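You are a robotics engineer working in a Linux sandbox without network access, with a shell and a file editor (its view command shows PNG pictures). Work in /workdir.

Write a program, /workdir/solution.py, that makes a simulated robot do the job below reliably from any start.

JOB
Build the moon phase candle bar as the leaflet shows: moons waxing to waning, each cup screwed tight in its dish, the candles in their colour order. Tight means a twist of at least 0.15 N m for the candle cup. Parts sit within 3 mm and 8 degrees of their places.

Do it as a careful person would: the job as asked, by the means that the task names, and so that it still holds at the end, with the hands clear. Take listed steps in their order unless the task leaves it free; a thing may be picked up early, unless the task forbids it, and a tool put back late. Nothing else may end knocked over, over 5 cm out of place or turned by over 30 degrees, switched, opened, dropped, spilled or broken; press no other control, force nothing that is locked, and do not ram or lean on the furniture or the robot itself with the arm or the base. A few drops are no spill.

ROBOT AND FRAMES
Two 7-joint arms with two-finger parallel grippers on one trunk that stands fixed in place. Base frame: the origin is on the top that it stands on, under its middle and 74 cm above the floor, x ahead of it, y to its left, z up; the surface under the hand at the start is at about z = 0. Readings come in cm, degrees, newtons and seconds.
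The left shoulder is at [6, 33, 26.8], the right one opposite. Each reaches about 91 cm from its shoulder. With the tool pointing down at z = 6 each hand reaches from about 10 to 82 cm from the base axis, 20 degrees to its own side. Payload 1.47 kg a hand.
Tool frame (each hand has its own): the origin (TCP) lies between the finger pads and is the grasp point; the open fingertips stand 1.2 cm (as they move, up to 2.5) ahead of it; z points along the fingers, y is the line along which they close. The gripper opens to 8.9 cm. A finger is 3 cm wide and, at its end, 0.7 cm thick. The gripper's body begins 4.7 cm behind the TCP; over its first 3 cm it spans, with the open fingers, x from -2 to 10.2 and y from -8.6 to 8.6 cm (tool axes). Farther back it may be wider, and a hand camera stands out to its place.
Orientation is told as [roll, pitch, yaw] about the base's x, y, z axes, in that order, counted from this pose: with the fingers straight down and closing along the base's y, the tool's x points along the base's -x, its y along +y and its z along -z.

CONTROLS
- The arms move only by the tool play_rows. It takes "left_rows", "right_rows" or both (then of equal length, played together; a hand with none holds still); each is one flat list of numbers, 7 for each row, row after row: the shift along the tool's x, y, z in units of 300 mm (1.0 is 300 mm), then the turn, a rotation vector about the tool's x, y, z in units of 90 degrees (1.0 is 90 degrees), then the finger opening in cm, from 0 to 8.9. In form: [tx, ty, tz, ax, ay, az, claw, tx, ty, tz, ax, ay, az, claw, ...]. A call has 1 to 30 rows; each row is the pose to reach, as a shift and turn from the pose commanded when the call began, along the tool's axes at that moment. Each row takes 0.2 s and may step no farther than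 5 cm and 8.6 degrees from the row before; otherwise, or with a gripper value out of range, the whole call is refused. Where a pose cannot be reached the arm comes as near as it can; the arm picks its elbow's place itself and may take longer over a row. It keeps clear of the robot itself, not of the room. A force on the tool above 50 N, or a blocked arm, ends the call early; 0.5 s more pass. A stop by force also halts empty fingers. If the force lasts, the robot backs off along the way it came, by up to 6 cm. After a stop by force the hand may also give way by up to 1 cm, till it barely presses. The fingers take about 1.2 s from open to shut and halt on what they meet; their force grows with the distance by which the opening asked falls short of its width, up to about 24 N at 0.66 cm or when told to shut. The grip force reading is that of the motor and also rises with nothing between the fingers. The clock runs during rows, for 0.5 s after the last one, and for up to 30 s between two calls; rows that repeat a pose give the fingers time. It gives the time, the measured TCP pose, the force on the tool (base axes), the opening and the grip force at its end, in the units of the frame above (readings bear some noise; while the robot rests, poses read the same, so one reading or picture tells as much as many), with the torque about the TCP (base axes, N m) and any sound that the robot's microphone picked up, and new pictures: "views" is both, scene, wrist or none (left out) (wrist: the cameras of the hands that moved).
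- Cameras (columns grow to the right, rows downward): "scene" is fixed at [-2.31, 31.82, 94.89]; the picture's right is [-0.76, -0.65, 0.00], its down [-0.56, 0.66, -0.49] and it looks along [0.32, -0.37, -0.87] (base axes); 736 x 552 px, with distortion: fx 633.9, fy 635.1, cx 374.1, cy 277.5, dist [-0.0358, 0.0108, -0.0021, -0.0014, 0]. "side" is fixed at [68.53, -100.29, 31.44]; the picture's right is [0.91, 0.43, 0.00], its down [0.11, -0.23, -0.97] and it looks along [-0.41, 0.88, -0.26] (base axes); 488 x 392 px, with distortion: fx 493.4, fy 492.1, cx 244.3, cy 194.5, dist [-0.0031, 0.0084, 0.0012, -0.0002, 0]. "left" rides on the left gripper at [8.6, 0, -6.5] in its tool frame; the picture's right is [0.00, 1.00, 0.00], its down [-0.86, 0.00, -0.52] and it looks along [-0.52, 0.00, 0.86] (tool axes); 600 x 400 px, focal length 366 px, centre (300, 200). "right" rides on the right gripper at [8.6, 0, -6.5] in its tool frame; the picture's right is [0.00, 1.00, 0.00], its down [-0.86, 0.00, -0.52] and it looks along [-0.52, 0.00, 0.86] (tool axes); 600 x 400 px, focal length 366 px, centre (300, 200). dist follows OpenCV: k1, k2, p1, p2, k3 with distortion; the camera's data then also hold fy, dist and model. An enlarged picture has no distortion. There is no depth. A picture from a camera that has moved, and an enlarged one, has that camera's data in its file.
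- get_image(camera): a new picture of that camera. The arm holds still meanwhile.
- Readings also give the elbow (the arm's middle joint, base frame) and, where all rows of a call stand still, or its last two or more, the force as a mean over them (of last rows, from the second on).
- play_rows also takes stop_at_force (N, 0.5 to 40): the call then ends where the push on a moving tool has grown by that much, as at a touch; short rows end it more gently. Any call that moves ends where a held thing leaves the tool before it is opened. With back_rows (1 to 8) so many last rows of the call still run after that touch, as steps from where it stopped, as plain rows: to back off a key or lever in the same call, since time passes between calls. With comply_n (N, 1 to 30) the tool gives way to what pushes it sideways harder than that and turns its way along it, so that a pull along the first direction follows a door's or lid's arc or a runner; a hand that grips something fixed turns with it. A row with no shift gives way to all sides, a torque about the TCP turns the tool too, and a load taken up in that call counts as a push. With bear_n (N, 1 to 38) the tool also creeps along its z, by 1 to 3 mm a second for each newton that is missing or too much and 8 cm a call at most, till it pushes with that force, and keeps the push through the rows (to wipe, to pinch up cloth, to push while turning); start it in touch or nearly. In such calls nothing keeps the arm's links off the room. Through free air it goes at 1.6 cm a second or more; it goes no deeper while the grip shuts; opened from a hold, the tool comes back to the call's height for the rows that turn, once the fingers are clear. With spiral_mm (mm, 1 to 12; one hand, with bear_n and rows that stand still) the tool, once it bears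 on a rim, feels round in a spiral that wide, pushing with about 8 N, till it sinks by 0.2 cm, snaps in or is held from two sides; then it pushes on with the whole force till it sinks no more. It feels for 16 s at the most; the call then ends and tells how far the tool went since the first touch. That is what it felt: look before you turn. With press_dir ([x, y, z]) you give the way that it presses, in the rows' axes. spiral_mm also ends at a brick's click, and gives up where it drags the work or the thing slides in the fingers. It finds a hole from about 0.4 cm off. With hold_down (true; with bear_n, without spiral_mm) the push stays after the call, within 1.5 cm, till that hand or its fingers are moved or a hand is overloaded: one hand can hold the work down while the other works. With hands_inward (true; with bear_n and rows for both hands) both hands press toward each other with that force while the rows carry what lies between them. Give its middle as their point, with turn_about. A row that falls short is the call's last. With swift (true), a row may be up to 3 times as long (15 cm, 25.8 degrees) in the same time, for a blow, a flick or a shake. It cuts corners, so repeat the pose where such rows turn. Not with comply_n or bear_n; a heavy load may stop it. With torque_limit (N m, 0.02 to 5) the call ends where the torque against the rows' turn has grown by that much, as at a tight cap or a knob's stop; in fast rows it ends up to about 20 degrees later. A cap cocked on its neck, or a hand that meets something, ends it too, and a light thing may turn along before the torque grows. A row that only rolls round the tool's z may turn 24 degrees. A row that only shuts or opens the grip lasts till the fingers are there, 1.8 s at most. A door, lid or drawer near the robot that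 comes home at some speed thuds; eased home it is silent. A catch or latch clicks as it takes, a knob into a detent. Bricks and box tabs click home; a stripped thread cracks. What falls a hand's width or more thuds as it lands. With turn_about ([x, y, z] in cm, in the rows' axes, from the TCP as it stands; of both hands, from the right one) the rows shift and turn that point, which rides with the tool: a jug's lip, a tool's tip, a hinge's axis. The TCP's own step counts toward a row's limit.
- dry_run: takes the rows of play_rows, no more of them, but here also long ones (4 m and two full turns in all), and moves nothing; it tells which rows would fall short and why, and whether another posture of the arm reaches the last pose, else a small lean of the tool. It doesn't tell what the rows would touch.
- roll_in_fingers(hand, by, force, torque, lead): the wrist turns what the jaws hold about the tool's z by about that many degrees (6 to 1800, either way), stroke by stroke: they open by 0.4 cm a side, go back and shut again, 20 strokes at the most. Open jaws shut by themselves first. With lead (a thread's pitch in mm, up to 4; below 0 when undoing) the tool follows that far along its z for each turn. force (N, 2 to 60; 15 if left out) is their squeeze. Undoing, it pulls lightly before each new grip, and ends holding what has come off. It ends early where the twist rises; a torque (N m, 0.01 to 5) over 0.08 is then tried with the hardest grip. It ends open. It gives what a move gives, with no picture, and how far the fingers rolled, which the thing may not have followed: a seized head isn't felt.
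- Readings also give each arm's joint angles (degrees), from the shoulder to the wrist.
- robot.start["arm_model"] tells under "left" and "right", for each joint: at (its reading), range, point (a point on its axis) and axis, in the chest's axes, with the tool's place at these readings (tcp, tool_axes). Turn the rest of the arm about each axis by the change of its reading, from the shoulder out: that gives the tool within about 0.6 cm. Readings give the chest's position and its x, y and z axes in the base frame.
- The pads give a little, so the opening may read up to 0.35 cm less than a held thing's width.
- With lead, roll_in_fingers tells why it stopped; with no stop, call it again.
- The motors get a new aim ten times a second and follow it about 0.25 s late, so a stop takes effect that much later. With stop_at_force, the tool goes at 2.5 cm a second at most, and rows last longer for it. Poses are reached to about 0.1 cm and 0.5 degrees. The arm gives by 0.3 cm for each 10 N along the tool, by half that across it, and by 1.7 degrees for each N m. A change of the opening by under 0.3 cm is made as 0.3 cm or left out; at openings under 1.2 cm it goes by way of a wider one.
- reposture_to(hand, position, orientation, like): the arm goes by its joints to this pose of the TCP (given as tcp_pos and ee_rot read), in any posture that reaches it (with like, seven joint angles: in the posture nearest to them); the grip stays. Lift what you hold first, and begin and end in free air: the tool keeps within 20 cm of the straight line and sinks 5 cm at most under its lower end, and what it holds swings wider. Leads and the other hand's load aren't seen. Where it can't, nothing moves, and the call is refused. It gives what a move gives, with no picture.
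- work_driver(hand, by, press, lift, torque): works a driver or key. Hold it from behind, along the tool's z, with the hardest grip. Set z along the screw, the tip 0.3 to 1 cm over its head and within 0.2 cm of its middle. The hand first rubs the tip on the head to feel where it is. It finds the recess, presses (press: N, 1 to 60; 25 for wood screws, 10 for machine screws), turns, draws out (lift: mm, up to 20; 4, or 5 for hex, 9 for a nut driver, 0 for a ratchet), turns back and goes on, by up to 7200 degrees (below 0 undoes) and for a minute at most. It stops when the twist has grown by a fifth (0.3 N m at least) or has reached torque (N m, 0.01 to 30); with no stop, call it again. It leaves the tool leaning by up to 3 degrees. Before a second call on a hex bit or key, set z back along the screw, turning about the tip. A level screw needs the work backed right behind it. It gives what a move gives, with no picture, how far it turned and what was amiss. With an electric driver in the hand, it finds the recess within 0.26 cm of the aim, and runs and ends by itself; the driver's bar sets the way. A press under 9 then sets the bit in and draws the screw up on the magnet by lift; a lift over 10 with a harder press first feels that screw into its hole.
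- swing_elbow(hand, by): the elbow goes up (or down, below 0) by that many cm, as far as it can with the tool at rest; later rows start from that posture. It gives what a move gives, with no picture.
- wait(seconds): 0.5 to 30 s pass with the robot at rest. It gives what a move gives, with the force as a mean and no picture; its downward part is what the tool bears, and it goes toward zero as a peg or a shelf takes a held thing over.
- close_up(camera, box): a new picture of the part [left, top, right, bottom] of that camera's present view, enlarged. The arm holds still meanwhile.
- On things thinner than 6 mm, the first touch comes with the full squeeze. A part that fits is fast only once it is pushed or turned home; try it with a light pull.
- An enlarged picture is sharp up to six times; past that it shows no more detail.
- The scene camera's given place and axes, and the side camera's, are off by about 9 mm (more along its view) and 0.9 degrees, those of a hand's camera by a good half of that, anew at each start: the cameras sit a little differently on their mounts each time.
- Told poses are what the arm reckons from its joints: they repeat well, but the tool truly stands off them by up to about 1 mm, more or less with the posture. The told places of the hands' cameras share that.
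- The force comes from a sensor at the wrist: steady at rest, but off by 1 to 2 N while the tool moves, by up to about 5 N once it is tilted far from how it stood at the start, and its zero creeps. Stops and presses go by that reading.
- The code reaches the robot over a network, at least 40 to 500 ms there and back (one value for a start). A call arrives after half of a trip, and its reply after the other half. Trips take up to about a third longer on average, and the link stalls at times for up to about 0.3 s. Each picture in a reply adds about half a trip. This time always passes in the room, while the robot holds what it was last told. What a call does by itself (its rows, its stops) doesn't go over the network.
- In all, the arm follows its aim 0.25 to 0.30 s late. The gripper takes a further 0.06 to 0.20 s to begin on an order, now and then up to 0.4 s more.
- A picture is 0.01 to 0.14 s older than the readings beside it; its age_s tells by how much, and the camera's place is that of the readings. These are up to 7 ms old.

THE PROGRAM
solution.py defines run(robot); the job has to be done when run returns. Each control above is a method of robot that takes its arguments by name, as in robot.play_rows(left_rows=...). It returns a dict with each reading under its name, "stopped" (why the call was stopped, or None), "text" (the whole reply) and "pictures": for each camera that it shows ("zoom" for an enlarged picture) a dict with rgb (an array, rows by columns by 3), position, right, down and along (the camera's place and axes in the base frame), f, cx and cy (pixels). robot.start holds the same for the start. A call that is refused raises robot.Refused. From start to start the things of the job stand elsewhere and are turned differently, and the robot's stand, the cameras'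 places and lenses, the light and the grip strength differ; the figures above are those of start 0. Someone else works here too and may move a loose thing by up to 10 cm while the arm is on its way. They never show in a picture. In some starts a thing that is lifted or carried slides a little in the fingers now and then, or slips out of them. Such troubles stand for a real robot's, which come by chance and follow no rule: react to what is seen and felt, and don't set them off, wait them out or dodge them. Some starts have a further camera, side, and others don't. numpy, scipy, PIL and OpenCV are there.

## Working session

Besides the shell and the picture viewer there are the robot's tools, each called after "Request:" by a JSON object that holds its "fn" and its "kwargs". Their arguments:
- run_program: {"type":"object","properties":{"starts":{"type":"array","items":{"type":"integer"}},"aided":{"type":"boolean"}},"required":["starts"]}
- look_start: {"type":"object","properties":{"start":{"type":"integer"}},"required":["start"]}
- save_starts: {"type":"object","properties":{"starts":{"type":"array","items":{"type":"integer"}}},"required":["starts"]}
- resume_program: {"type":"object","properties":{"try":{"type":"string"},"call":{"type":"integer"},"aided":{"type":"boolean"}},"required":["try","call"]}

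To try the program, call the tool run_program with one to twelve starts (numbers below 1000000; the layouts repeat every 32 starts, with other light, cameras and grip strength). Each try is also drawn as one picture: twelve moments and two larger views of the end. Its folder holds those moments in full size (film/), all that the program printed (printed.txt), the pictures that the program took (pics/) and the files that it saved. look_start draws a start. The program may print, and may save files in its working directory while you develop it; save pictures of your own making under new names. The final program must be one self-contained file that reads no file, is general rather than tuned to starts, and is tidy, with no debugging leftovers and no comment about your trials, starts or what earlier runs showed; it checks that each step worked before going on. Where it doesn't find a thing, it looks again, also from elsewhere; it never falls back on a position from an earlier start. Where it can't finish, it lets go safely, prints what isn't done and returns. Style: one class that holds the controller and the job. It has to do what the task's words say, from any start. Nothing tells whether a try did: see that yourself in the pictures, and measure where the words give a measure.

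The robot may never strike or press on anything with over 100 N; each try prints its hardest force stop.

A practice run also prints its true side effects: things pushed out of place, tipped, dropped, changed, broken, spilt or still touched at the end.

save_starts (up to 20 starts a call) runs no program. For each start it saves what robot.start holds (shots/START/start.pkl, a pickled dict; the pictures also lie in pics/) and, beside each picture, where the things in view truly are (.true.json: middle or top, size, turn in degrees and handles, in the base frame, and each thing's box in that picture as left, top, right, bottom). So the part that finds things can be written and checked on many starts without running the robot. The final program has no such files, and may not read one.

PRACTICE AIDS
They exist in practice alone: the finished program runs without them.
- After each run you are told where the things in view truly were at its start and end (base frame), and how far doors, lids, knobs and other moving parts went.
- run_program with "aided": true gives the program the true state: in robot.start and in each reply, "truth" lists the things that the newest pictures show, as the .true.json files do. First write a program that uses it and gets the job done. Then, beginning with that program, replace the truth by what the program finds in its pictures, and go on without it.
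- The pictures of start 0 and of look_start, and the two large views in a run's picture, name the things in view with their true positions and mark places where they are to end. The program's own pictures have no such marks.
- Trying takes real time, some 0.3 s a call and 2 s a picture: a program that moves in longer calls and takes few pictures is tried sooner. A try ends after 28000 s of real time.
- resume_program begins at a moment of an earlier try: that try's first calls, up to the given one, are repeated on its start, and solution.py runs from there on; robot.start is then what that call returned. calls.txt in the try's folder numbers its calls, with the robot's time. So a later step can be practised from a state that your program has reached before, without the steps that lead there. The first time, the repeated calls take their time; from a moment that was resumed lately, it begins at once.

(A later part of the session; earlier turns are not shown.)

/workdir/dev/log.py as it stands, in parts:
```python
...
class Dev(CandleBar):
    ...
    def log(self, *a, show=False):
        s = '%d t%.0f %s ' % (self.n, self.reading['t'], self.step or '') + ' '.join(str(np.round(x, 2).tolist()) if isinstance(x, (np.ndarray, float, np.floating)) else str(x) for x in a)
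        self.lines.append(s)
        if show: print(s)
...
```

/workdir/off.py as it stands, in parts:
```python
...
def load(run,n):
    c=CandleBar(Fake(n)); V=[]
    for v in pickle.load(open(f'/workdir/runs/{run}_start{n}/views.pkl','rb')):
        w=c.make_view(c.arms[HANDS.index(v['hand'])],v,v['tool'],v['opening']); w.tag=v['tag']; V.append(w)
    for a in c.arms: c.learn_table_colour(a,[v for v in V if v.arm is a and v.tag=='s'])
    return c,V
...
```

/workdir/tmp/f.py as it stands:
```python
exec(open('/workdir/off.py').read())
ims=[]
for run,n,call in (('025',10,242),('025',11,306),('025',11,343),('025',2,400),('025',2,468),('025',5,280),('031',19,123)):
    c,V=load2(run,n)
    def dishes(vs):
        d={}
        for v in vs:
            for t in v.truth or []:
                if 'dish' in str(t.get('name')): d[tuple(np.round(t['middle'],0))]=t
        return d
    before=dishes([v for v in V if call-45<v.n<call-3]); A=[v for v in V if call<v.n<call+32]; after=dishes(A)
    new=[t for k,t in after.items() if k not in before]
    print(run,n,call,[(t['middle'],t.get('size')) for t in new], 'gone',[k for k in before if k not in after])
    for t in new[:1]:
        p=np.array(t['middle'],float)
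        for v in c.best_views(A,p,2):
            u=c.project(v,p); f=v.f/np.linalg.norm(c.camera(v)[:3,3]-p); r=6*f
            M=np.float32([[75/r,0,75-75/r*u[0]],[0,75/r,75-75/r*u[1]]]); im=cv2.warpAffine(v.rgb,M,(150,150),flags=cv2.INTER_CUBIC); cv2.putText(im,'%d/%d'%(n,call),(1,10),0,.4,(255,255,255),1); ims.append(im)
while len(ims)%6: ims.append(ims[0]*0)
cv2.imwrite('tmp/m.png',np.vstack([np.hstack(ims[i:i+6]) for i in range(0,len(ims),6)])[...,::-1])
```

View /workdir/tmp/m.png

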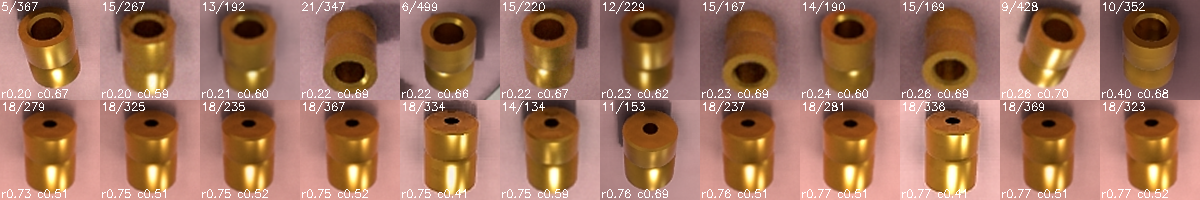

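```bash
cd /workdir && python -c "
import pickle
D=pickle.load(open('runs/031_start19/views.pkl','rb'))
print([t for v in D['views'][:8] for t in (v['truth'] or []) if 'dish' in str(t)][0])"; 
```

```text
{'name': 'drip dish', 'centre': [30.2, 27.3, 0.6], 'size': [5.2, 5.2, 1.1], 'yaw': 127.0, 'tilt': 0, 'foot_top_z': [0.0, 1.1]}
```

```bash
cd /workdir && sed -i "s/t\['middle'\]/t['centre']/g; s/t.get('size')/t.get('tilt')/" tmp/f.py && python tmp/f.py
```

```text
025 10 242 [] gone [(np.float64(40.0), np.float64(15.0), np.float64(1.0)), (np.float64(46.0), np.float64(-9.0), np.float64(1.0)), (np.float64(40.0), np.float64(15.0), np.float64(8.0)), (np.float64(23.0), np.float64(-11.0), np.float64(10.0)), (np.float64(46.0), np.float64(-9.0), np.float64(8.0)), (np.float64(23.0), np.float64(-21.0), np.float64(10.0))]
025 11 306 [([14.8, 43.9, 0.6], 0)] gone [(np.float64(20.0), np.float64(39.0), np.float64(1.0))]
025 11 343 [] gone [(np.float64(20.0), np.float64(39.0), np.float64(1.0)), (np.float64(51.0), np.float64(28.0), np.float64(1.0)), (np.float64(23.0), np.float64(-32.0), np.float64(1.0)), (np.float64(22.0), np.float64(-48.0), np.float64(1.0)), (np.float64(15.0), np.float64(44.0), np.float64(1.0))]
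025 2 400 [] gone [(np.float64(20.0), np.float64(-36.0), np.float64(8.0))]
025 2 468 [([28.8, 1.0, 0.6], 0)] gone [(np.float64(43.0), np.float64(38.0), np.float64(1.0)), (np.float64(30.0), np.float64(-8.0), np.float64(1.0)), (np.float64(20.0), np.float64(-36.0), np.float64(8.0)), (np.float64(43.0), np.float64(38.0), np.float64(8.0)), (np.float64(18.0), np.float64(-0.0), np.float64(10.0))]
025 5 280 [] gone []
031 19 123 [([20.5, -39.6, 2.8], 0)] gone [(np.float64(30.0), np.float64(27.0), np.float64(1.0)), (np.float64(19.0), np.float64(-51.0), np.float64(1.0)), (np.float64(30.0), np.float64(27.0), np.float64(8.0)), (np.float64(20.0), np.float64(-10.0), np.float64(10.0))]
```

View /workdir/tmp/m.png

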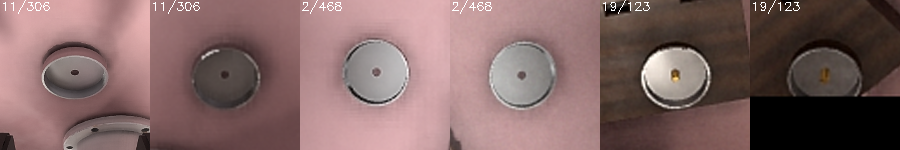

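```bash
cd /workdir && cat > slips.py <<'EOF'
import glob,re,sys,collections
T=collections.defaultdict(lambda:[0,[]])
for f in sorted(sum([glob.glob(f'runs/{r}_start*/log.txt') for r in sys.argv[1:]],[])):
    key=None
    for l in open(f):
        m=re.search(r' take (left|right) (\w+) \w+ cost \S+ tilt (\S+)',l)
        if m: key=[m[2],abs(round(float(m[3])))]; t0=None
        m=re.search(r'sight (take )?cup None \[[^,]*, [^,]*, ([\d.]+)\]',l)
        if m and key and len(key)==2 and key[0]=='cup': key.append('L' if m[2]=='1.2' else 'S')
        if key and (' held w' in l or 'left the tool' in l) and t0 is None: T[tuple(key)][0]+=1; t0=1
        if key and 'left the tool' in l: T[tuple(key)][1].append(f[5:-8].replace('_start','/')+('L' if 'play_rows' in l else 'C'))
for k in sorted(T): print(k,T[k])
EOF
python slips.py 025 031
```

```text
('candle', 0) [16, []]
('candle', 20) [1, []]
('cup', 0, 'L') [9, ['025/1L']]
('cup', 0, 'S') [43, ['025/7L']]
('cup', 25, 'L') [16, ['025/7L']]
('cup', 35, 'L') [21, []]
('cup', 35, 'S') [2, ['031/19L']]
('cup', 45, 'L') [3, []]
('cup', 55, 'L') [9, []]
('cup', 55, 'S') [2, []]
('dish', 0) [32, ['025/2L', '025/5L']]
('dish', 20) [34, ['025/10L', '025/11C', '031/19C']]
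('dish', 38) [7, []]
('moon', 0) [93, []]
('moon', 20) [15, []]
```

```bash
cd /workdir; ls; wc -l src/*.py; cat build.sh; cat src/a_head.py src/b_control.py
```

```text
build.sh
cal0.py
dev
exp2lib.py
explib.py
lg.sh
model0.py
mont.py
off.py
pics
res.py
runs
shots
slips.py
solution.py
src
start0
tmp
truth.py
vis.py
vm.py
  196 src/a_head.py
  346 src/b_control.py
  249 src/c_vision.py
   88 src/d_stock.py
  158 src/e_survey.py
  365 src/f_job.py
 1402 total
#!/bin/bash
# usage: build.sh [dev tail]
cd /workdir; cat src/[a-z]_*.py $1 > solution.py; python -c "import ast;ast.parse(open('solution.py').read())" && wc -l solution.py
"""Builds the moon phase candle bar: seven moons, four dishes, four cups and four candles.

Lengths are in cm and angles in degrees. A pose is a 4 x 4 matrix in the robot's base frame.
Everything is found with the two hand cameras, whose mounts are calibrated on the bar first.
"""
from contextlib import suppress
from itertools import product
from types import SimpleNamespace

import cv2
import numpy as np
from scipy.optimize import least_squares
from scipy.spatial.transform import Rotation

HANDS = ('left', 'right')
UP = np.array([0.0, 0.0, 1.0])
TOOL_DOWN = np.diag([-1.0, 1.0, -1.0, 1.0])


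def shift(x=0.0, y=0.0, z=0.0):
    pose = np.eye(4)
    pose[:3, 3] = x, y, z
    return pose


def turn(x=0.0, y=0.0, z=0.0):
    pose = np.eye(4)
    pose[:3, :3] = Rotation.from_rotvec([x, y, z], degrees=True).as_matrix()
    return pose


def apply(pose, points):
    return np.asarray(points, float) @ pose[:3, :3].T + pose[:3, 3]


def inverse(pose):
    return np.linalg.inv(pose)


def rotvec(pose):
    return Rotation.from_matrix(pose[..., :3, :3]).as_rotvec(degrees=True)


def bearing(vector):
    return np.degrees(np.arctan2(vector[..., 1], vector[..., 0]))


def wrap(angle):
    return (angle + 180) % 360 - 180


def yawed(pose, angle):
    """The pose turned about the upright through its origin."""
    return shift(*pose[:3, 3]) @ turn(z=angle) @ shift(*-pose[:3, 3]) @ pose


def hand_pose(point, azimuth, tilt=0.0):
    """Fingers down at the point, the camera on the side of the azimuth and raised by the tilt."""
    return shift(*point) @ turn(z=azimuth + 180) @ TOOL_DOWN @ turn(y=tilt)


def fingertip(opening):
    """How far the fingertips stand ahead of the TCP."""
    return np.sqrt(30.25 - (opening / 2 - 0.9) ** 2) - 3.0


def pinch(point, azimuth, tilt, width, floor):
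    """The tool pose that has the point between the pads and the fingers' lowest corner at the floor's height."""
    side, lean, height = (1 if tilt >= 0 else -1), np.radians(abs(tilt) + 1e-6), point[2] - floor
    behind = (min(height / np.tan(lean), 3 / np.cos(lean) - height * np.tan(lean)) - height * np.tan(lean)) / 2
    corner = apply(shift(*point) @ turn(z=azimuth), [-side * behind, 0, -height])
    return hand_pose(corner, azimuth, tilt) @ shift(1.5 * side, 0, -fingertip(width))


CAMERA_MOUNT = shift(8.62, 0, -6.46) @ turn(z=90) @ turn(x=-31.12)


def lattice(x, y, z, pitch):
    """Points that fill the box with these ranges."""
    axes = [np.linspace(a, b, int(np.ceil(abs(b - a) / pitch)) + 1) for a, b in (x, y, z)]
    return np.stack(np.meshgrid(*axes), -1).reshape(-1, 3)


def finger_boxes(opening):
    """The two fingers as boxes in the tool frame."""
    tip, inner = fingertip(opening), opening / 2
    return [((-1.5, 1.5), (side * inner, side * (inner + thick)), (tip - back, tip - front))
            for side in (1, -1) for thick, front, back in ((0.7, 0, 1.0), (1.35, 1.0, 4.1), (1.9, 4.1, 5.1))]


def hand_spheres(opening):
    """Rows of x, y, z and radius that cover the hand and its camera, in the tool frame."""
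    tip = fingertip(opening)
    parts = [(lattice(*box, 1.4 if i % 3 == 1 else 1.0), 0.2 if i % 3 else 0.1) for i, box in enumerate(finger_boxes(opening))]
    for x, side in product((-0.5, 0.5), (1, -1)):
        knuckle = [x, side * (5.3 + 0.37 * opening), tip - 6.6 - 0.18 * opening]
        parts += [(np.linspace([x, side * (opening / 2 + 1.8), tip - 5.3], knuckle, 6), 0.25),
                  (np.linspace(knuckle, [x, side * 5, -6.5 - 0.3 * opening], 4), 0.3)]
    parts += [(lattice((-x, x), (-y, y), (z, z), 2.1), 1.0) for x, y, z in
              ((1.6, 4.2, -5.6), (1.9, 4.2, -7.6), (2.1, 4.0, -9.8), (2.4, 3.8, -12), (2.7, 3.5, -14.5))]
    parts += [(lattice((-4.4, -4.4), (-0.9, 0.9), (-11.4, -9.5), 2), 1.4),
              (np.linspace([4.5, 0, -12.3], [7.5, 0, -10], 3), 0.9), ([[9.35, 0, -8.55]], 2.2)]
    return np.vstack([np.c_[points, np.full(len(points), radius)] for points, radius in parts])


class Setback(Exception):
    """A step did not work out; it may be tried again after a fresh look."""


class Blocked(Setback):
    """The arm cannot take the planned posture; another one may do."""


CELL = 0.25
MAP_ORIGIN = np.array([-20.0, -100.0])
MAP_SHAPE = (440, 800)


def circle(radius, z=0.0, number=24):
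    angles = np.linspace(0, 2 * np.pi, number, endpoint=False)
    return np.c_[radius * np.cos(angles), radius * np.sin(angles), np.full(number, z)]


def ramp(values, zero, one):
    return np.clip((values - zero) / (one - zero), 0, 1)


def block(length, width, low, high):
    return lattice((-length / 2, length / 2), (-width / 2, width / 2), (low, high), 1000)


def cylinder(radius, low, high):
    return np.vstack([circle(radius, low), circle(radius, high)])


def moon_shape(terminator):
    """A foot and a disc, in slices. The origin is under the foot; the round side faces +x."""
    angles = np.radians(np.linspace(-90, 90, 13))
    rims = [[[x, y, 2.8 + 2.5 * np.sin(angle)] for x in 2.5 * np.cos(angle) * np.array([1, terminator])
             for y in (-0.4, 0.4)] for angle in angles]
    return [block(2.8, 0.9, 0, 0.65)] + [np.array(a + b) for a, b in zip(rims, rims[1:])]


BAR_TOP = 2.2
BAR = lattice((-21, 21), (-6, 5.6), (0, BAR_TOP), 50)
RACK_TOP = 2.0
SLOTS = [shift(5.8 * (i - 3), 3.4, BAR_TOP) for i in range(7)]
STUDS = [shift(10 * (i - 1.5), -2.6, BAR_TOP) for i in range(4)]
MOONS = {'crescent': moon_shape(0.4), 'half': moon_shape(0.0), 'gibbous': moon_shape(-0.48), 'full': moon_shape(-1.0)}
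DISH_RIM = circle(2.6, 1.1, 48)
CANDLE_TIP = np.vstack([circle(0.65, 9.2), circle(0.2, 10)])
SHAPES = {'dish': [DISH_RIM], 'cup': [cylinder(1.2, -1.55, 1.55)], 'candle': [np.vstack([circle(0.65, 1.6), CANDLE_TIP])], **MOONS}
HIDDEN = {'moon': [block(1.6, 0.7, -1.1, 0)], 'dish': [cylinder(2.6, 0, 1.1)], 'cup': [],
          'candle': [cylinder(0.65, 0, 1.6), cylinder(0.1, 10, 11)]}
COLOURS = ('green', 'yellow', 'red', 'blue')
PHASES = ('crescent', 'half', 'gibbous', 'full', 'gibbous', 'half', 'crescent')
SLOT_HOLE = block(1.92, 0.87, -0.08, -0.08)
STUD = cylinder(0.27, 0.05, 1.12)
MAST_FOOT = [cylinder(4.7, 0, 4.5), block(7, 7, 4.5, 7.5), lattice((-10, 7.3), (-2.7, 2.7), (8.5, 10.6), 1000),
             cylinder(3.6, 8.5, 13) - [7.5, 0, 0]]
MAST = [np.vstack([circle(1.7, z) - [0.2 * z - 1.7, 0, 0] for z in (low, low + 8)]) for low in range(10, 58, 8)]


def make_part(kind, sort, pose):
    """A moon's sort is its phase and a candle's its colour. The shape is what shows of the body; a cup's z points to its socket."""
    shape = SHAPES[sort if kind == 'moon' else kind]
    return SimpleNamespace(kind=kind, sort=sort, pose=pose, shape=shape, body=shape + HIDDEN[kind],
                           colour={'moon': 'gold', 'dish': 'grey', 'cup': 'brass'}.get(kind, sort), score=0.0, known=False)


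def moved(part, pose):
    return make_part(part.kind, part.sort, pose)


def middle(part):
    points = apply(part.pose, np.vstack(part.shape))
    return (points.min(0) + points.max(0)) / 2


def standing(part):
    return abs(part.pose[2, 2]) > 0.7


PLACES = {('moon', i): make_part('moon', PHASES[i], SLOTS[i] @ turn(z=180 * (i > 3))) for i in range(7)}
PLACES.update({('dish', i): make_part('dish', None, STUDS[i]) for i in range(4)})
PLACES.update({('cup', i): make_part('cup', None, STUDS[i] @ shift(z=1.84)) for i in range(4)})
PLACES.update({('candle', i): make_part('candle', COLOURS[i], STUDS[i] @ shift(z=1.68)) for i in range(4)})
DEPTHS = {'moon': 1.1, 'dish': 1.2, 'cup': 0.6, 'candle': 1.7}
WIDTHS = {'moon': 0.8, 'dish': 5.2, 'cup': 2.4, 'candle': 1.3}
HOLDS = {'moon': [(3.6, 1.8), (4.4, 3.7)], 'dish': [(0.7, 0.25)], 'cup': [(0.75, -0.1)], 'candle': [(8.0, 5.9)]}
BENEATH = {'cup': 'dish', 'candle': 'cup'}
THREAD = 0.3
TWIST = 0.22
HOVER = 7.0
SPARE = 1.1
LEVELS = np.array([1.2, 2.2, 2.5, 3.5, 4.6, 5.7, 7.6, 10.6, 11.7, 15, 21, 30, 90])


class CandleBar:
    """The controller and the job."""

    def __init__(self, robot):
        self.robot = robot
        self.reading = robot.start
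        self.arms = [self.describe_arm(name) for name in HANDS]
        column = [cylinder(6.5, 0, 1.5)] + [cylinder(5, z, z + 6) for z in range(1, 30, 6)]
        self.uprights = MAST_FOOT + MAST + [apply(shift(*arm.shoulder[:2]), piece) for arm in self.arms for piece in column]
        self.bar = self.leaflet = None
        self.parts = []
        self.done = set()
        self.misses = []
        self.features, self.view_count = {}, 0
        self.random = np.random.default_rng(0)
        self.stale = False
        self.patience = 25
        self.clutter = np.zeros(MAP_SHAPE, np.float32)
        self.levels = []
        self.map_obstacles()

    # ------------------------------------------------------------------ kinematics

    def describe_arm(self, name):
        model = self.reading['arm_model'][name]
        chest, tool = shift(*self.reading['chest position']), shift(*model['tcp'])
        chest[:3, :3] = np.transpose(self.reading['chest axes'])
        tool[:3, :3] = np.transpose(model['tool_axes'])
        axes = np.array(model['axis']) @ chest[:3, :3].T
        arm = SimpleNamespace(name=name, axes=axes / np.linalg.norm(axes, axis=1, keepdims=True),
                              points=apply(chest, model['point']), at=np.array(model['at']),
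                              limits=np.array(model['range']), tool=chest @ tool, mount=CAMERA_MOUNT,
                              claw=8.9, load=None, parked=False, sweeps=0)
        arm.shoulder = arm.points[0]
        arm.side = np.sign(arm.shoulder[1])
        arm.aim = self.pose(arm)
        return arm

    def pose(self, arm):
        pose = shift(*self.reading[arm.name + '_tcp_pos'])
        pose[:3, :3] = Rotation.from_euler('xyz', self.reading[arm.name + '_ee_rot'], degrees=True).as_matrix()
        return pose @ TOOL_DOWN

    def joints(self, arm):
        return np.array(self.reading[arm.name + '_joint angles'], float)

    def width(self, arm):
        return self.reading[arm.name + '_grip_width']

    def forward(self, arm, joints):
        """Tool poses, joint axes and joint points for rows of joint angles."""
        carried = np.tile(np.eye(4), (len(joints), 1, 1))
        axes, points = [], []
        for axis, point, angle in zip(arm.axes, arm.points, np.radians(joints - arm.at).T):
            axes.append(carried[:, :3, :3] @ axis)
            points.append(carried[:, :3, :3] @ point + carried[:, :3, 3])
            carried[:, :3, :3] = carried[:, :3, :3] @ Rotation.from_rotvec(angle[:, None] * axis).as_matrix()
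            carried[:, :3, 3] = points[-1] - carried[:, :3, :3] @ point
        return carried @ arm.tool, np.stack(axes, 1), np.stack(points, 1)

    def solve(self, arm, goals, seeds):
        """Joint angles near the seeds that reach the goal poses, and by how much they miss them."""
        joints = seeds.copy()
        for step in range(32):
            tools, axes, points = self.forward(arm, joints)
            error = np.c_[goals[:, :3, 3] - tools[:, :3, 3], 25 * np.radians(rotvec(goals @ inverse(tools)))]
            jacobian = np.concatenate([np.cross(axes, tools[:, None, :3, 3] - points), 25 * axes], 2)
            excess = joints - np.clip(joints, arm.limits[:, 0] + 8, arm.limits[:, 1] - 8)
            stiff, pull = 300 * (excess != 0), np.array([0, 0, 1, 0, 0.3, 0, 0]) * (step < 24)
            matrix = jacobian @ jacobian.transpose(0, 2, 1) + np.eye(7) * (1 + pull + stiff)[:, None]
            push = jacobian @ error[..., None] + np.radians(pull * (seeds - joints) - stiff * excess)[..., None]
            change = np.degrees(np.linalg.solve(matrix, push)[..., 0])
            joints += change * 15 / np.maximum(15, abs(change).max(1, keepdims=True))
        return joints, np.linalg.norm(error, axis=1)

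    def seeds(self, arm, goals, flip):
        """Elbow-up postures; a flipped wrist (1 or -1) reaches close to the arm's own column."""
        sense = np.sign(arm.axes[0, 2])
        heading = bearing(goals[:, :3, 3] - arm.shoulder)
        camera = bearing(goals[:, :3, 1]) + 90
        seeds = np.tile([0.0, -12, 0, 150, 165 * flip, -32 if flip else 40, 0], (len(goals), 1))
        seeds[:, 0] = sense * heading
        seeds[:, 6] = wrap(sense * (heading - camera) - seeds[:, 4])
        return seeds

    # ------------------------------------------------------------------ obstacles

    @staticmethod
    def cells(points):
        """Row and column of the map cells under these points."""
        index = np.rint((np.asarray(points)[..., :2] - MAP_ORIGIN) / CELL).astype(int)
        return np.clip(index[..., 0], 0, MAP_SHAPE[0] - 1), np.clip(index[..., 1], 0, MAP_SHAPE[1] - 1)

    def paint(self, chart, points, value):
        """Fills the hull of the points in a map."""
        corners = np.stack(self.cells(points)[::-1], -1).astype(np.int32)
        cv2.fillConvexPoly(chart, cv2.convexHull(corners), float(value))

    def placed(self):
        return [self.target(key) for key in self.done]

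    def map_obstacles(self, without=None):
        """Keeps, for each level, the distance to the nearest thing at least that high."""
        solids = [apply(shift(*arm.shoulder[:2]), circle(6.5, 2.2)) for arm in self.arms]
        solids += MAST_FOOT + [lattice((-20, 1.5), (-2, 2), (90, 90), 30)]
        if self.bar is not None:
            solids += [apply(self.bar, BAR)] + [apply(self.bar @ stud, STUD) for stud in STUDS]
            solids += [apply(self.leaflet, lattice((0.55 * low - 0.5, 21), (-21.5, 21.5), (high, high), 50))
                       for low, high in zip(np.r_[0, LEVELS], LEVELS[:-1])]
            solids += [apply(part.pose, np.vstack(part.body)) for part in self.parts + self.placed() if part is not without]
        heights = np.zeros(MAP_SHAPE, np.float32)
        for points in sorted(solids, key=lambda points: points[:, 2].max()):
            self.paint(heights, points, points[:, 2].max())
        heights = np.searchsorted(LEVELS + 0.06, np.maximum(heights, self.clutter)) + (heights + self.clutter > 0)
        self.levels = [(LEVELS[level - 1], CELL * cv2.distanceTransform(np.uint8(heights < level), cv2.DIST_L2, 5))
                       for level in np.unique(heights[heights > 0])]

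    def room(self, spheres):
        """The gaps between spheres and the things on the table; the fingertips' small spheres may skim over them."""
        row, column = self.cells(spheres)
        z, radius = spheres[..., 2], spheres[..., 3]
        trust = np.where(radius < 0.3, 25, 1)
        gaps = trust * z
        for height, distance in self.levels:
            gaps = np.minimum(gaps, np.hypot(distance[row, column], trust * np.maximum(z - height, 0)))
        return gaps - radius

    def link_spheres(self, arm, joints):
        """Spheres over the upper arm, and over the forearm and the wrist."""
        tools, axes, points = self.forward(arm, joints)
        shoulder, elbow, wrist, flange = points[:, 0], points[:, 3], points[:, 5], points[:, 6]

        def chain(start, end, number, radius):
            centres = np.linspace(start, end, number, axis=1)
            return np.concatenate([centres, np.full((*centres.shape[:2], 1), radius)], 2)

        upper = [chain(shoulder, shoulder - 6 * arm.side * axes[:, 1], 2, 5.5), chain(shoulder, elbow, 6, 5.5)]
        lower = [chain(elbow, wrist, 7, 5.5), chain(flange + 10 * (flange - tools[:, :3, 3]) / 15.3, flange, 4, 4.7)]
        return np.concatenate(upper, 1), np.concatenate(lower, 1)

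    @staticmethod
    def carried_spheres(tools, spheres):
        centres = spheres[:, :3] @ tools[:, :3, :3].transpose(0, 2, 1) + tools[:, None, :3, 3]
        return np.concatenate([centres, np.broadcast_to(spheres[:, 3:], (*centres.shape[:2], 1))], 2)

    def clearance(self, arm, joints, spheres, other_too=False):
        """For each posture, the least gap of the arm and the tool's spheres to the table's things and the robot."""
        def gaps(ours, theirs):
            distance = np.linalg.norm(ours[:, :, None, :3] - theirs[:, None, :, :3], axis=3)
            return (distance - ours[:, :, None, 3] - theirs[:, None, :, 3]).min((1, 2))

        hand = self.carried_spheres(self.forward(arm, joints)[0], spheres)
        upper, lower = self.link_spheres(arm, joints)
        other = self.other(arm)
        fixed = [[*each.shoulder[:2], z, 6.0] for each in self.arms for z in range(3, 24, 4)]
        fixed += [[*other.shoulder + [0, 0, z], 13.0] for z in (0, 10)]
        if other_too:
            posture = self.joints(other)[None]
            fixed += list(np.concatenate(self.link_spheres(other, posture), 1)[0])
            fixed += [[*point, 7.0] for point in apply(self.pose(other), [[0, 0, -3], [6, 0, -8], [0, 0, -10]])]
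        moving = np.concatenate([hand, lower], 1)
        return np.min([self.room(np.concatenate([hand, lower, upper[:, 4:]], 1)).min(1),
                       gaps(moving, np.array(fixed)[None]), gaps(hand, upper),
                       gaps(lower[:, -4:], upper[:, :5])], 0)

    def other(self, arm):
        return self.arms[arm is self.arms[0]]

    def plan(self, arm, routes, opening, margin=0.1):
        """The cost and the first posture of each route, a list of poses whose last is the tightest."""
        routes, spheres = np.array(routes), hand_spheres(opening)
        costs, postures = np.full(len(routes), np.inf), np.zeros((len(routes), 7))
        gaps = np.min([self.room(self.carried_spheres(poses, spheres)).min(1) for poses in routes.swapaxes(0, 1)], 0)
        reach = np.linalg.norm(routes[:, -1, :2, 3] - arm.shoulder[:2], axis=1)
        for flip in (0, 1, -1):
            open_ = np.flatnonzero((gaps > margin) & (reach < (27 if flip else 88)))
            if not len(open_):
                continue
            joints, cost = self.seeds(arm, routes[open_, -1], flip), np.zeros(len(open_))
            for poses in routes[open_].swapaxes(0, 1)[::-1]:
                before = joints
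                joints, miss = self.solve(arm, poses, joints)
                gap = self.clearance(arm, joints, spheres)
                strain = (((joints[:, 2] / 70) ** 2 + (joints[:, 6] / 160) ** 6 + np.maximum(0, 3 - joints[:, 3] / 20))
                          + 1.5 * abs(flip) + 3 * np.maximum(0, 1 - (gap - margin) / 2.5) ** 2)
                jump = cost.any() and abs(joints - before)[:, 3:6].max(1) > 70
                cost = np.maximum(cost, np.where((miss < 0.08) & (gap > margin) & ~np.asarray(jump), strain + 1e-6, np.inf))
            cost += sum(8 * (abs(joints - posture).max(1) < 25) for each, posture in self.misses if each is arm)
            better = cost < costs[open_]
            costs[open_[better]], postures[open_[better]] = cost[better], joints[better]
        return costs, postures

    # ------------------------------------------------------------------ motion

    def call(self, control, **arguments):
        reply = getattr(self.robot, control)(**arguments)
        if 'left_tcp_pos' in reply:
            self.reading = reply
        return reply

    def rows(self, arm, goal, step, hold=0):
        way = inverse(arm.aim) @ goal
        offset, rotation = way[:3, 3], rotvec(way)
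        number = int(np.clip(np.ceil(max(np.linalg.norm(offset) / step, np.linalg.norm(rotation) / 8)), 1, 30 - hold))
        shares = np.minimum(np.arange(1, number + hold + 1) / number, 1)
        flat = [float(value) for share in shares for value in (*offset * share / 30, *rotation * share / 90, arm.claw)]
        return {arm.name + '_rows': flat}

    def move(self, arm, goal, step=3.0, hold=0, **options):
        """Goes straight to the goal; tells whether something stopped the move."""
        stopped = self.call('play_rows', **self.rows(arm, goal, step, hold), **options)['stopped']
        astray = np.linalg.norm(self.pose(arm)[:3, 3] - goal[:3, 3]) > 1.0
        arm.aim = self.pose(arm) if stopped or astray else goal
        return bool(stopped) or astray

    def rise(self, arm, height, **options):
        return self.move(arm, shift(z=height) @ arm.aim, **options)

    def grip(self, arm, opening):
        arm.claw = opening
        self.move(arm, arm.aim)
        return self.width(arm)

    def reposture(self, arm, goal, joints):
        angles = Rotation.from_matrix((goal @ TOOL_DOWN)[:3, :3]).as_euler('xyz', degrees=True)
        try:
            reply = self.call('reposture_to', hand=arm.name, position=goal[:3, 3].tolist(),
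                              orientation=angles.tolist(), like=joints.tolist())
        except self.robot.Refused:
            return False
        arm.aim = goal
        if reply['stopped'] or np.linalg.norm(self.pose(arm)[:3, 3] - goal[:3, 3]) > 1.0:
            arm.aim = self.pose(arm)
            raise Setback('the arm was stopped on its way')
        return True

    def find_way(self, arm, joints):
        """Postures to pass through, the given one last, so that the arm and its load stay clear."""
        spheres = hand_spheres(self.width(arm))
        if arm.load:
            spheres = np.vstack([spheres, np.pad(apply(arm.load.pose, np.vstack(arm.load.body)), [(0, 0), (0, 1)])])
        spheres[:, 3] = np.maximum(spheres[:, 3], 0.3)
        ends = np.array([self.joints(arm), joints])
        tools, end_gaps = self.forward(arm, ends)[0], self.clearance(arm, ends, spheres, True)

        def farthest(start, end):
            """The last clear posture over the table on this line; near the ends, less room is asked for."""
            path = np.linspace(start, end, int(abs(end - start).max() / 3) + 2)
            points = self.forward(arm, path)[0][:, :3, 3]
            away = np.linalg.norm(points[:, None] - tools[:, :3, 3], axis=2)
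            tight = self.clearance(arm, path, spheres, True) < np.minimum(margin, (end_gaps - 0.3 + 0.1 * away).min(1))
            tight |= (abs(points - [28, 0, 24]) > [34, 76, 26]).any(1) & (away.min(1) > 15)
            return path[max(0, tight.argmax() - 2)] if tight.any() else end

        ways, hints = [list(ends)], []
        for height in (20, 32):
            raised = tools.copy()
            raised[:, 2, 3] = np.maximum(raised[:, 2, 3] + 5, height)
            first, last = self.solve(arm, raised, ends)[0]
            ways += [[ends[0], *stops, joints] for stops in ([first], [last], [first, last])]
            hints += [first, last]
        for margin in (2.5, 1.2):
            way = next((way for way in ways if all(farthest(a, b) is b for a, b in zip(way, way[1:]))), None)
            way = way or self.explore(arm, ends, hints, farthest)
            if way:
                return way[1:]
        raise self.blocked(arm, joints, 'there is no free way')

    def explore(self, arm, ends, hints, farthest):
        """Grows a random tree of clear moves from either end till the two meet, and straightens the way found."""
        typical = np.array([[*ends[0][:1], -25, 0, 115, 0, 90, *ends[0][6:]], *ends])
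        low, high = np.maximum(typical.min(0) - 25, arm.limits[:, 0] + 8), np.minimum(typical.max(0) + 25, arm.limits[:, 1] - 8)
        trees = [[[end]] for end in ends]
        for attempt, aim in enumerate([*hints, *self.random.uniform(low, high, (250, 7))]):
            for tree in trees[::(1, -1)[attempt % 2]]:
                branch = min(tree, key=lambda branch: np.linalg.norm(branch[-1] - aim))
                aim = farthest(branch[-1], aim)
                tree.append(branch + [aim])
            if trees[0][-1][-1] is trees[1][-1][-1]:
                rest, way = trees[0][-1][1:] + trees[1][-1][-2::-1], [ends[0]]
                while rest:
                    index = next((i for i in range(len(rest))[::-1] if farthest(way[-1], rest[i]) is rest[i]), 0)
                    way, rest = way + [rest[index]], rest[index + 1:]
                return way
        return None

    def blocked(self, arm, joints, why):
        """Notes a posture that later plans are to avoid."""
        self.misses.append((arm, joints))
        return Blocked(why)

    @staticmethod
    def insist(action):
        """Repeats an action that plans its own way, as long as it is only blocked."""
        for _ in range(6):
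            try:
                return action()
            except Blocked as blocked:
                why = str(blocked)
        raise Setback(why)

    def swing(self, arm, start, end, goal=None, depth=5):
        """Goes from one posture to the next, in pieces so short that the robot has no other way to choose."""
        tools = self.forward(arm, np.linspace(start, end, 9))[0]
        bulge = np.linalg.norm(tools[:, :3, 3] - np.linspace(tools[0, :3, 3], tools[-1, :3, 3], 9), axis=1).max()
        sag = tools[[0, -1], 2, 3].min() - tools[:, 2, 3].min()
        lean = np.linalg.norm(tools[:, :3, 2] - np.linspace(tools[0, :3, 2], tools[-1, :3, 2], 9), axis=1).max()
        short = bulge < 7 and sag < 3 and lean < (0.15 if arm.load else 0.6)
        if (short or not depth) and self.reposture(arm, tools[-1] if goal is None else goal, end):
            return True
        halfway = (start + end) / 2
        return depth > 0 and self.swing(arm, start, halfway, None, depth - 1) and self.swing(arm, halfway, end, goal, depth - 1)

    def travel(self, arm, goal, joints, then=None):
        """Takes the arm through free air to the goal, in the posture given, and makes sure that it can go on from there."""
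        if not self.other(arm).parked and arm.parked:
            self.park(self.other(arm))
        stops = self.find_way(arm, joints)
        arm.parked = False
        if not all(self.swing(arm, self.joints(arm), stop, goal if stop is stops[-1] else None) for stop in stops):
            raise self.blocked(arm, joints, 'the arm cannot get there')
        if then is not None and 'fall short' in self.call('dry_run', **self.rows(arm, then, 1.0))['text']:
            raise self.blocked(arm, joints, 'the arm cannot get down there')

    def go(self, arm, goals, penalties=0.0):
        """Travels to the handiest of these poses."""
        def attempt():
            costs, postures = self.plan(arm, [[goal] for goal in goals], self.width(arm), margin=1.0)
            best = np.argmin(costs + penalties)
            if costs[best] == np.inf:
                raise Setback('a pose is out of reach')
            self.travel(arm, goals[best], postures[best])

        self.insist(attempt)

    def around(self, arm, heading, reach, height, tilt=0.0):
        """A pose at that reach from the arm's column; the heading counts outward from straight ahead."""
        azimuth = arm.side * heading
        return hand_pose(apply(shift(*arm.shoulder[:2]) @ turn(z=azimuth), [reach, 0, height]), azimuth, tilt)

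    def park(self, arm):
        arm.parked = False
        self.go(arm, [self.around(arm, heading, 36, 36) for heading in (70, 100)], [0, 2])
        arm.parked = True
```

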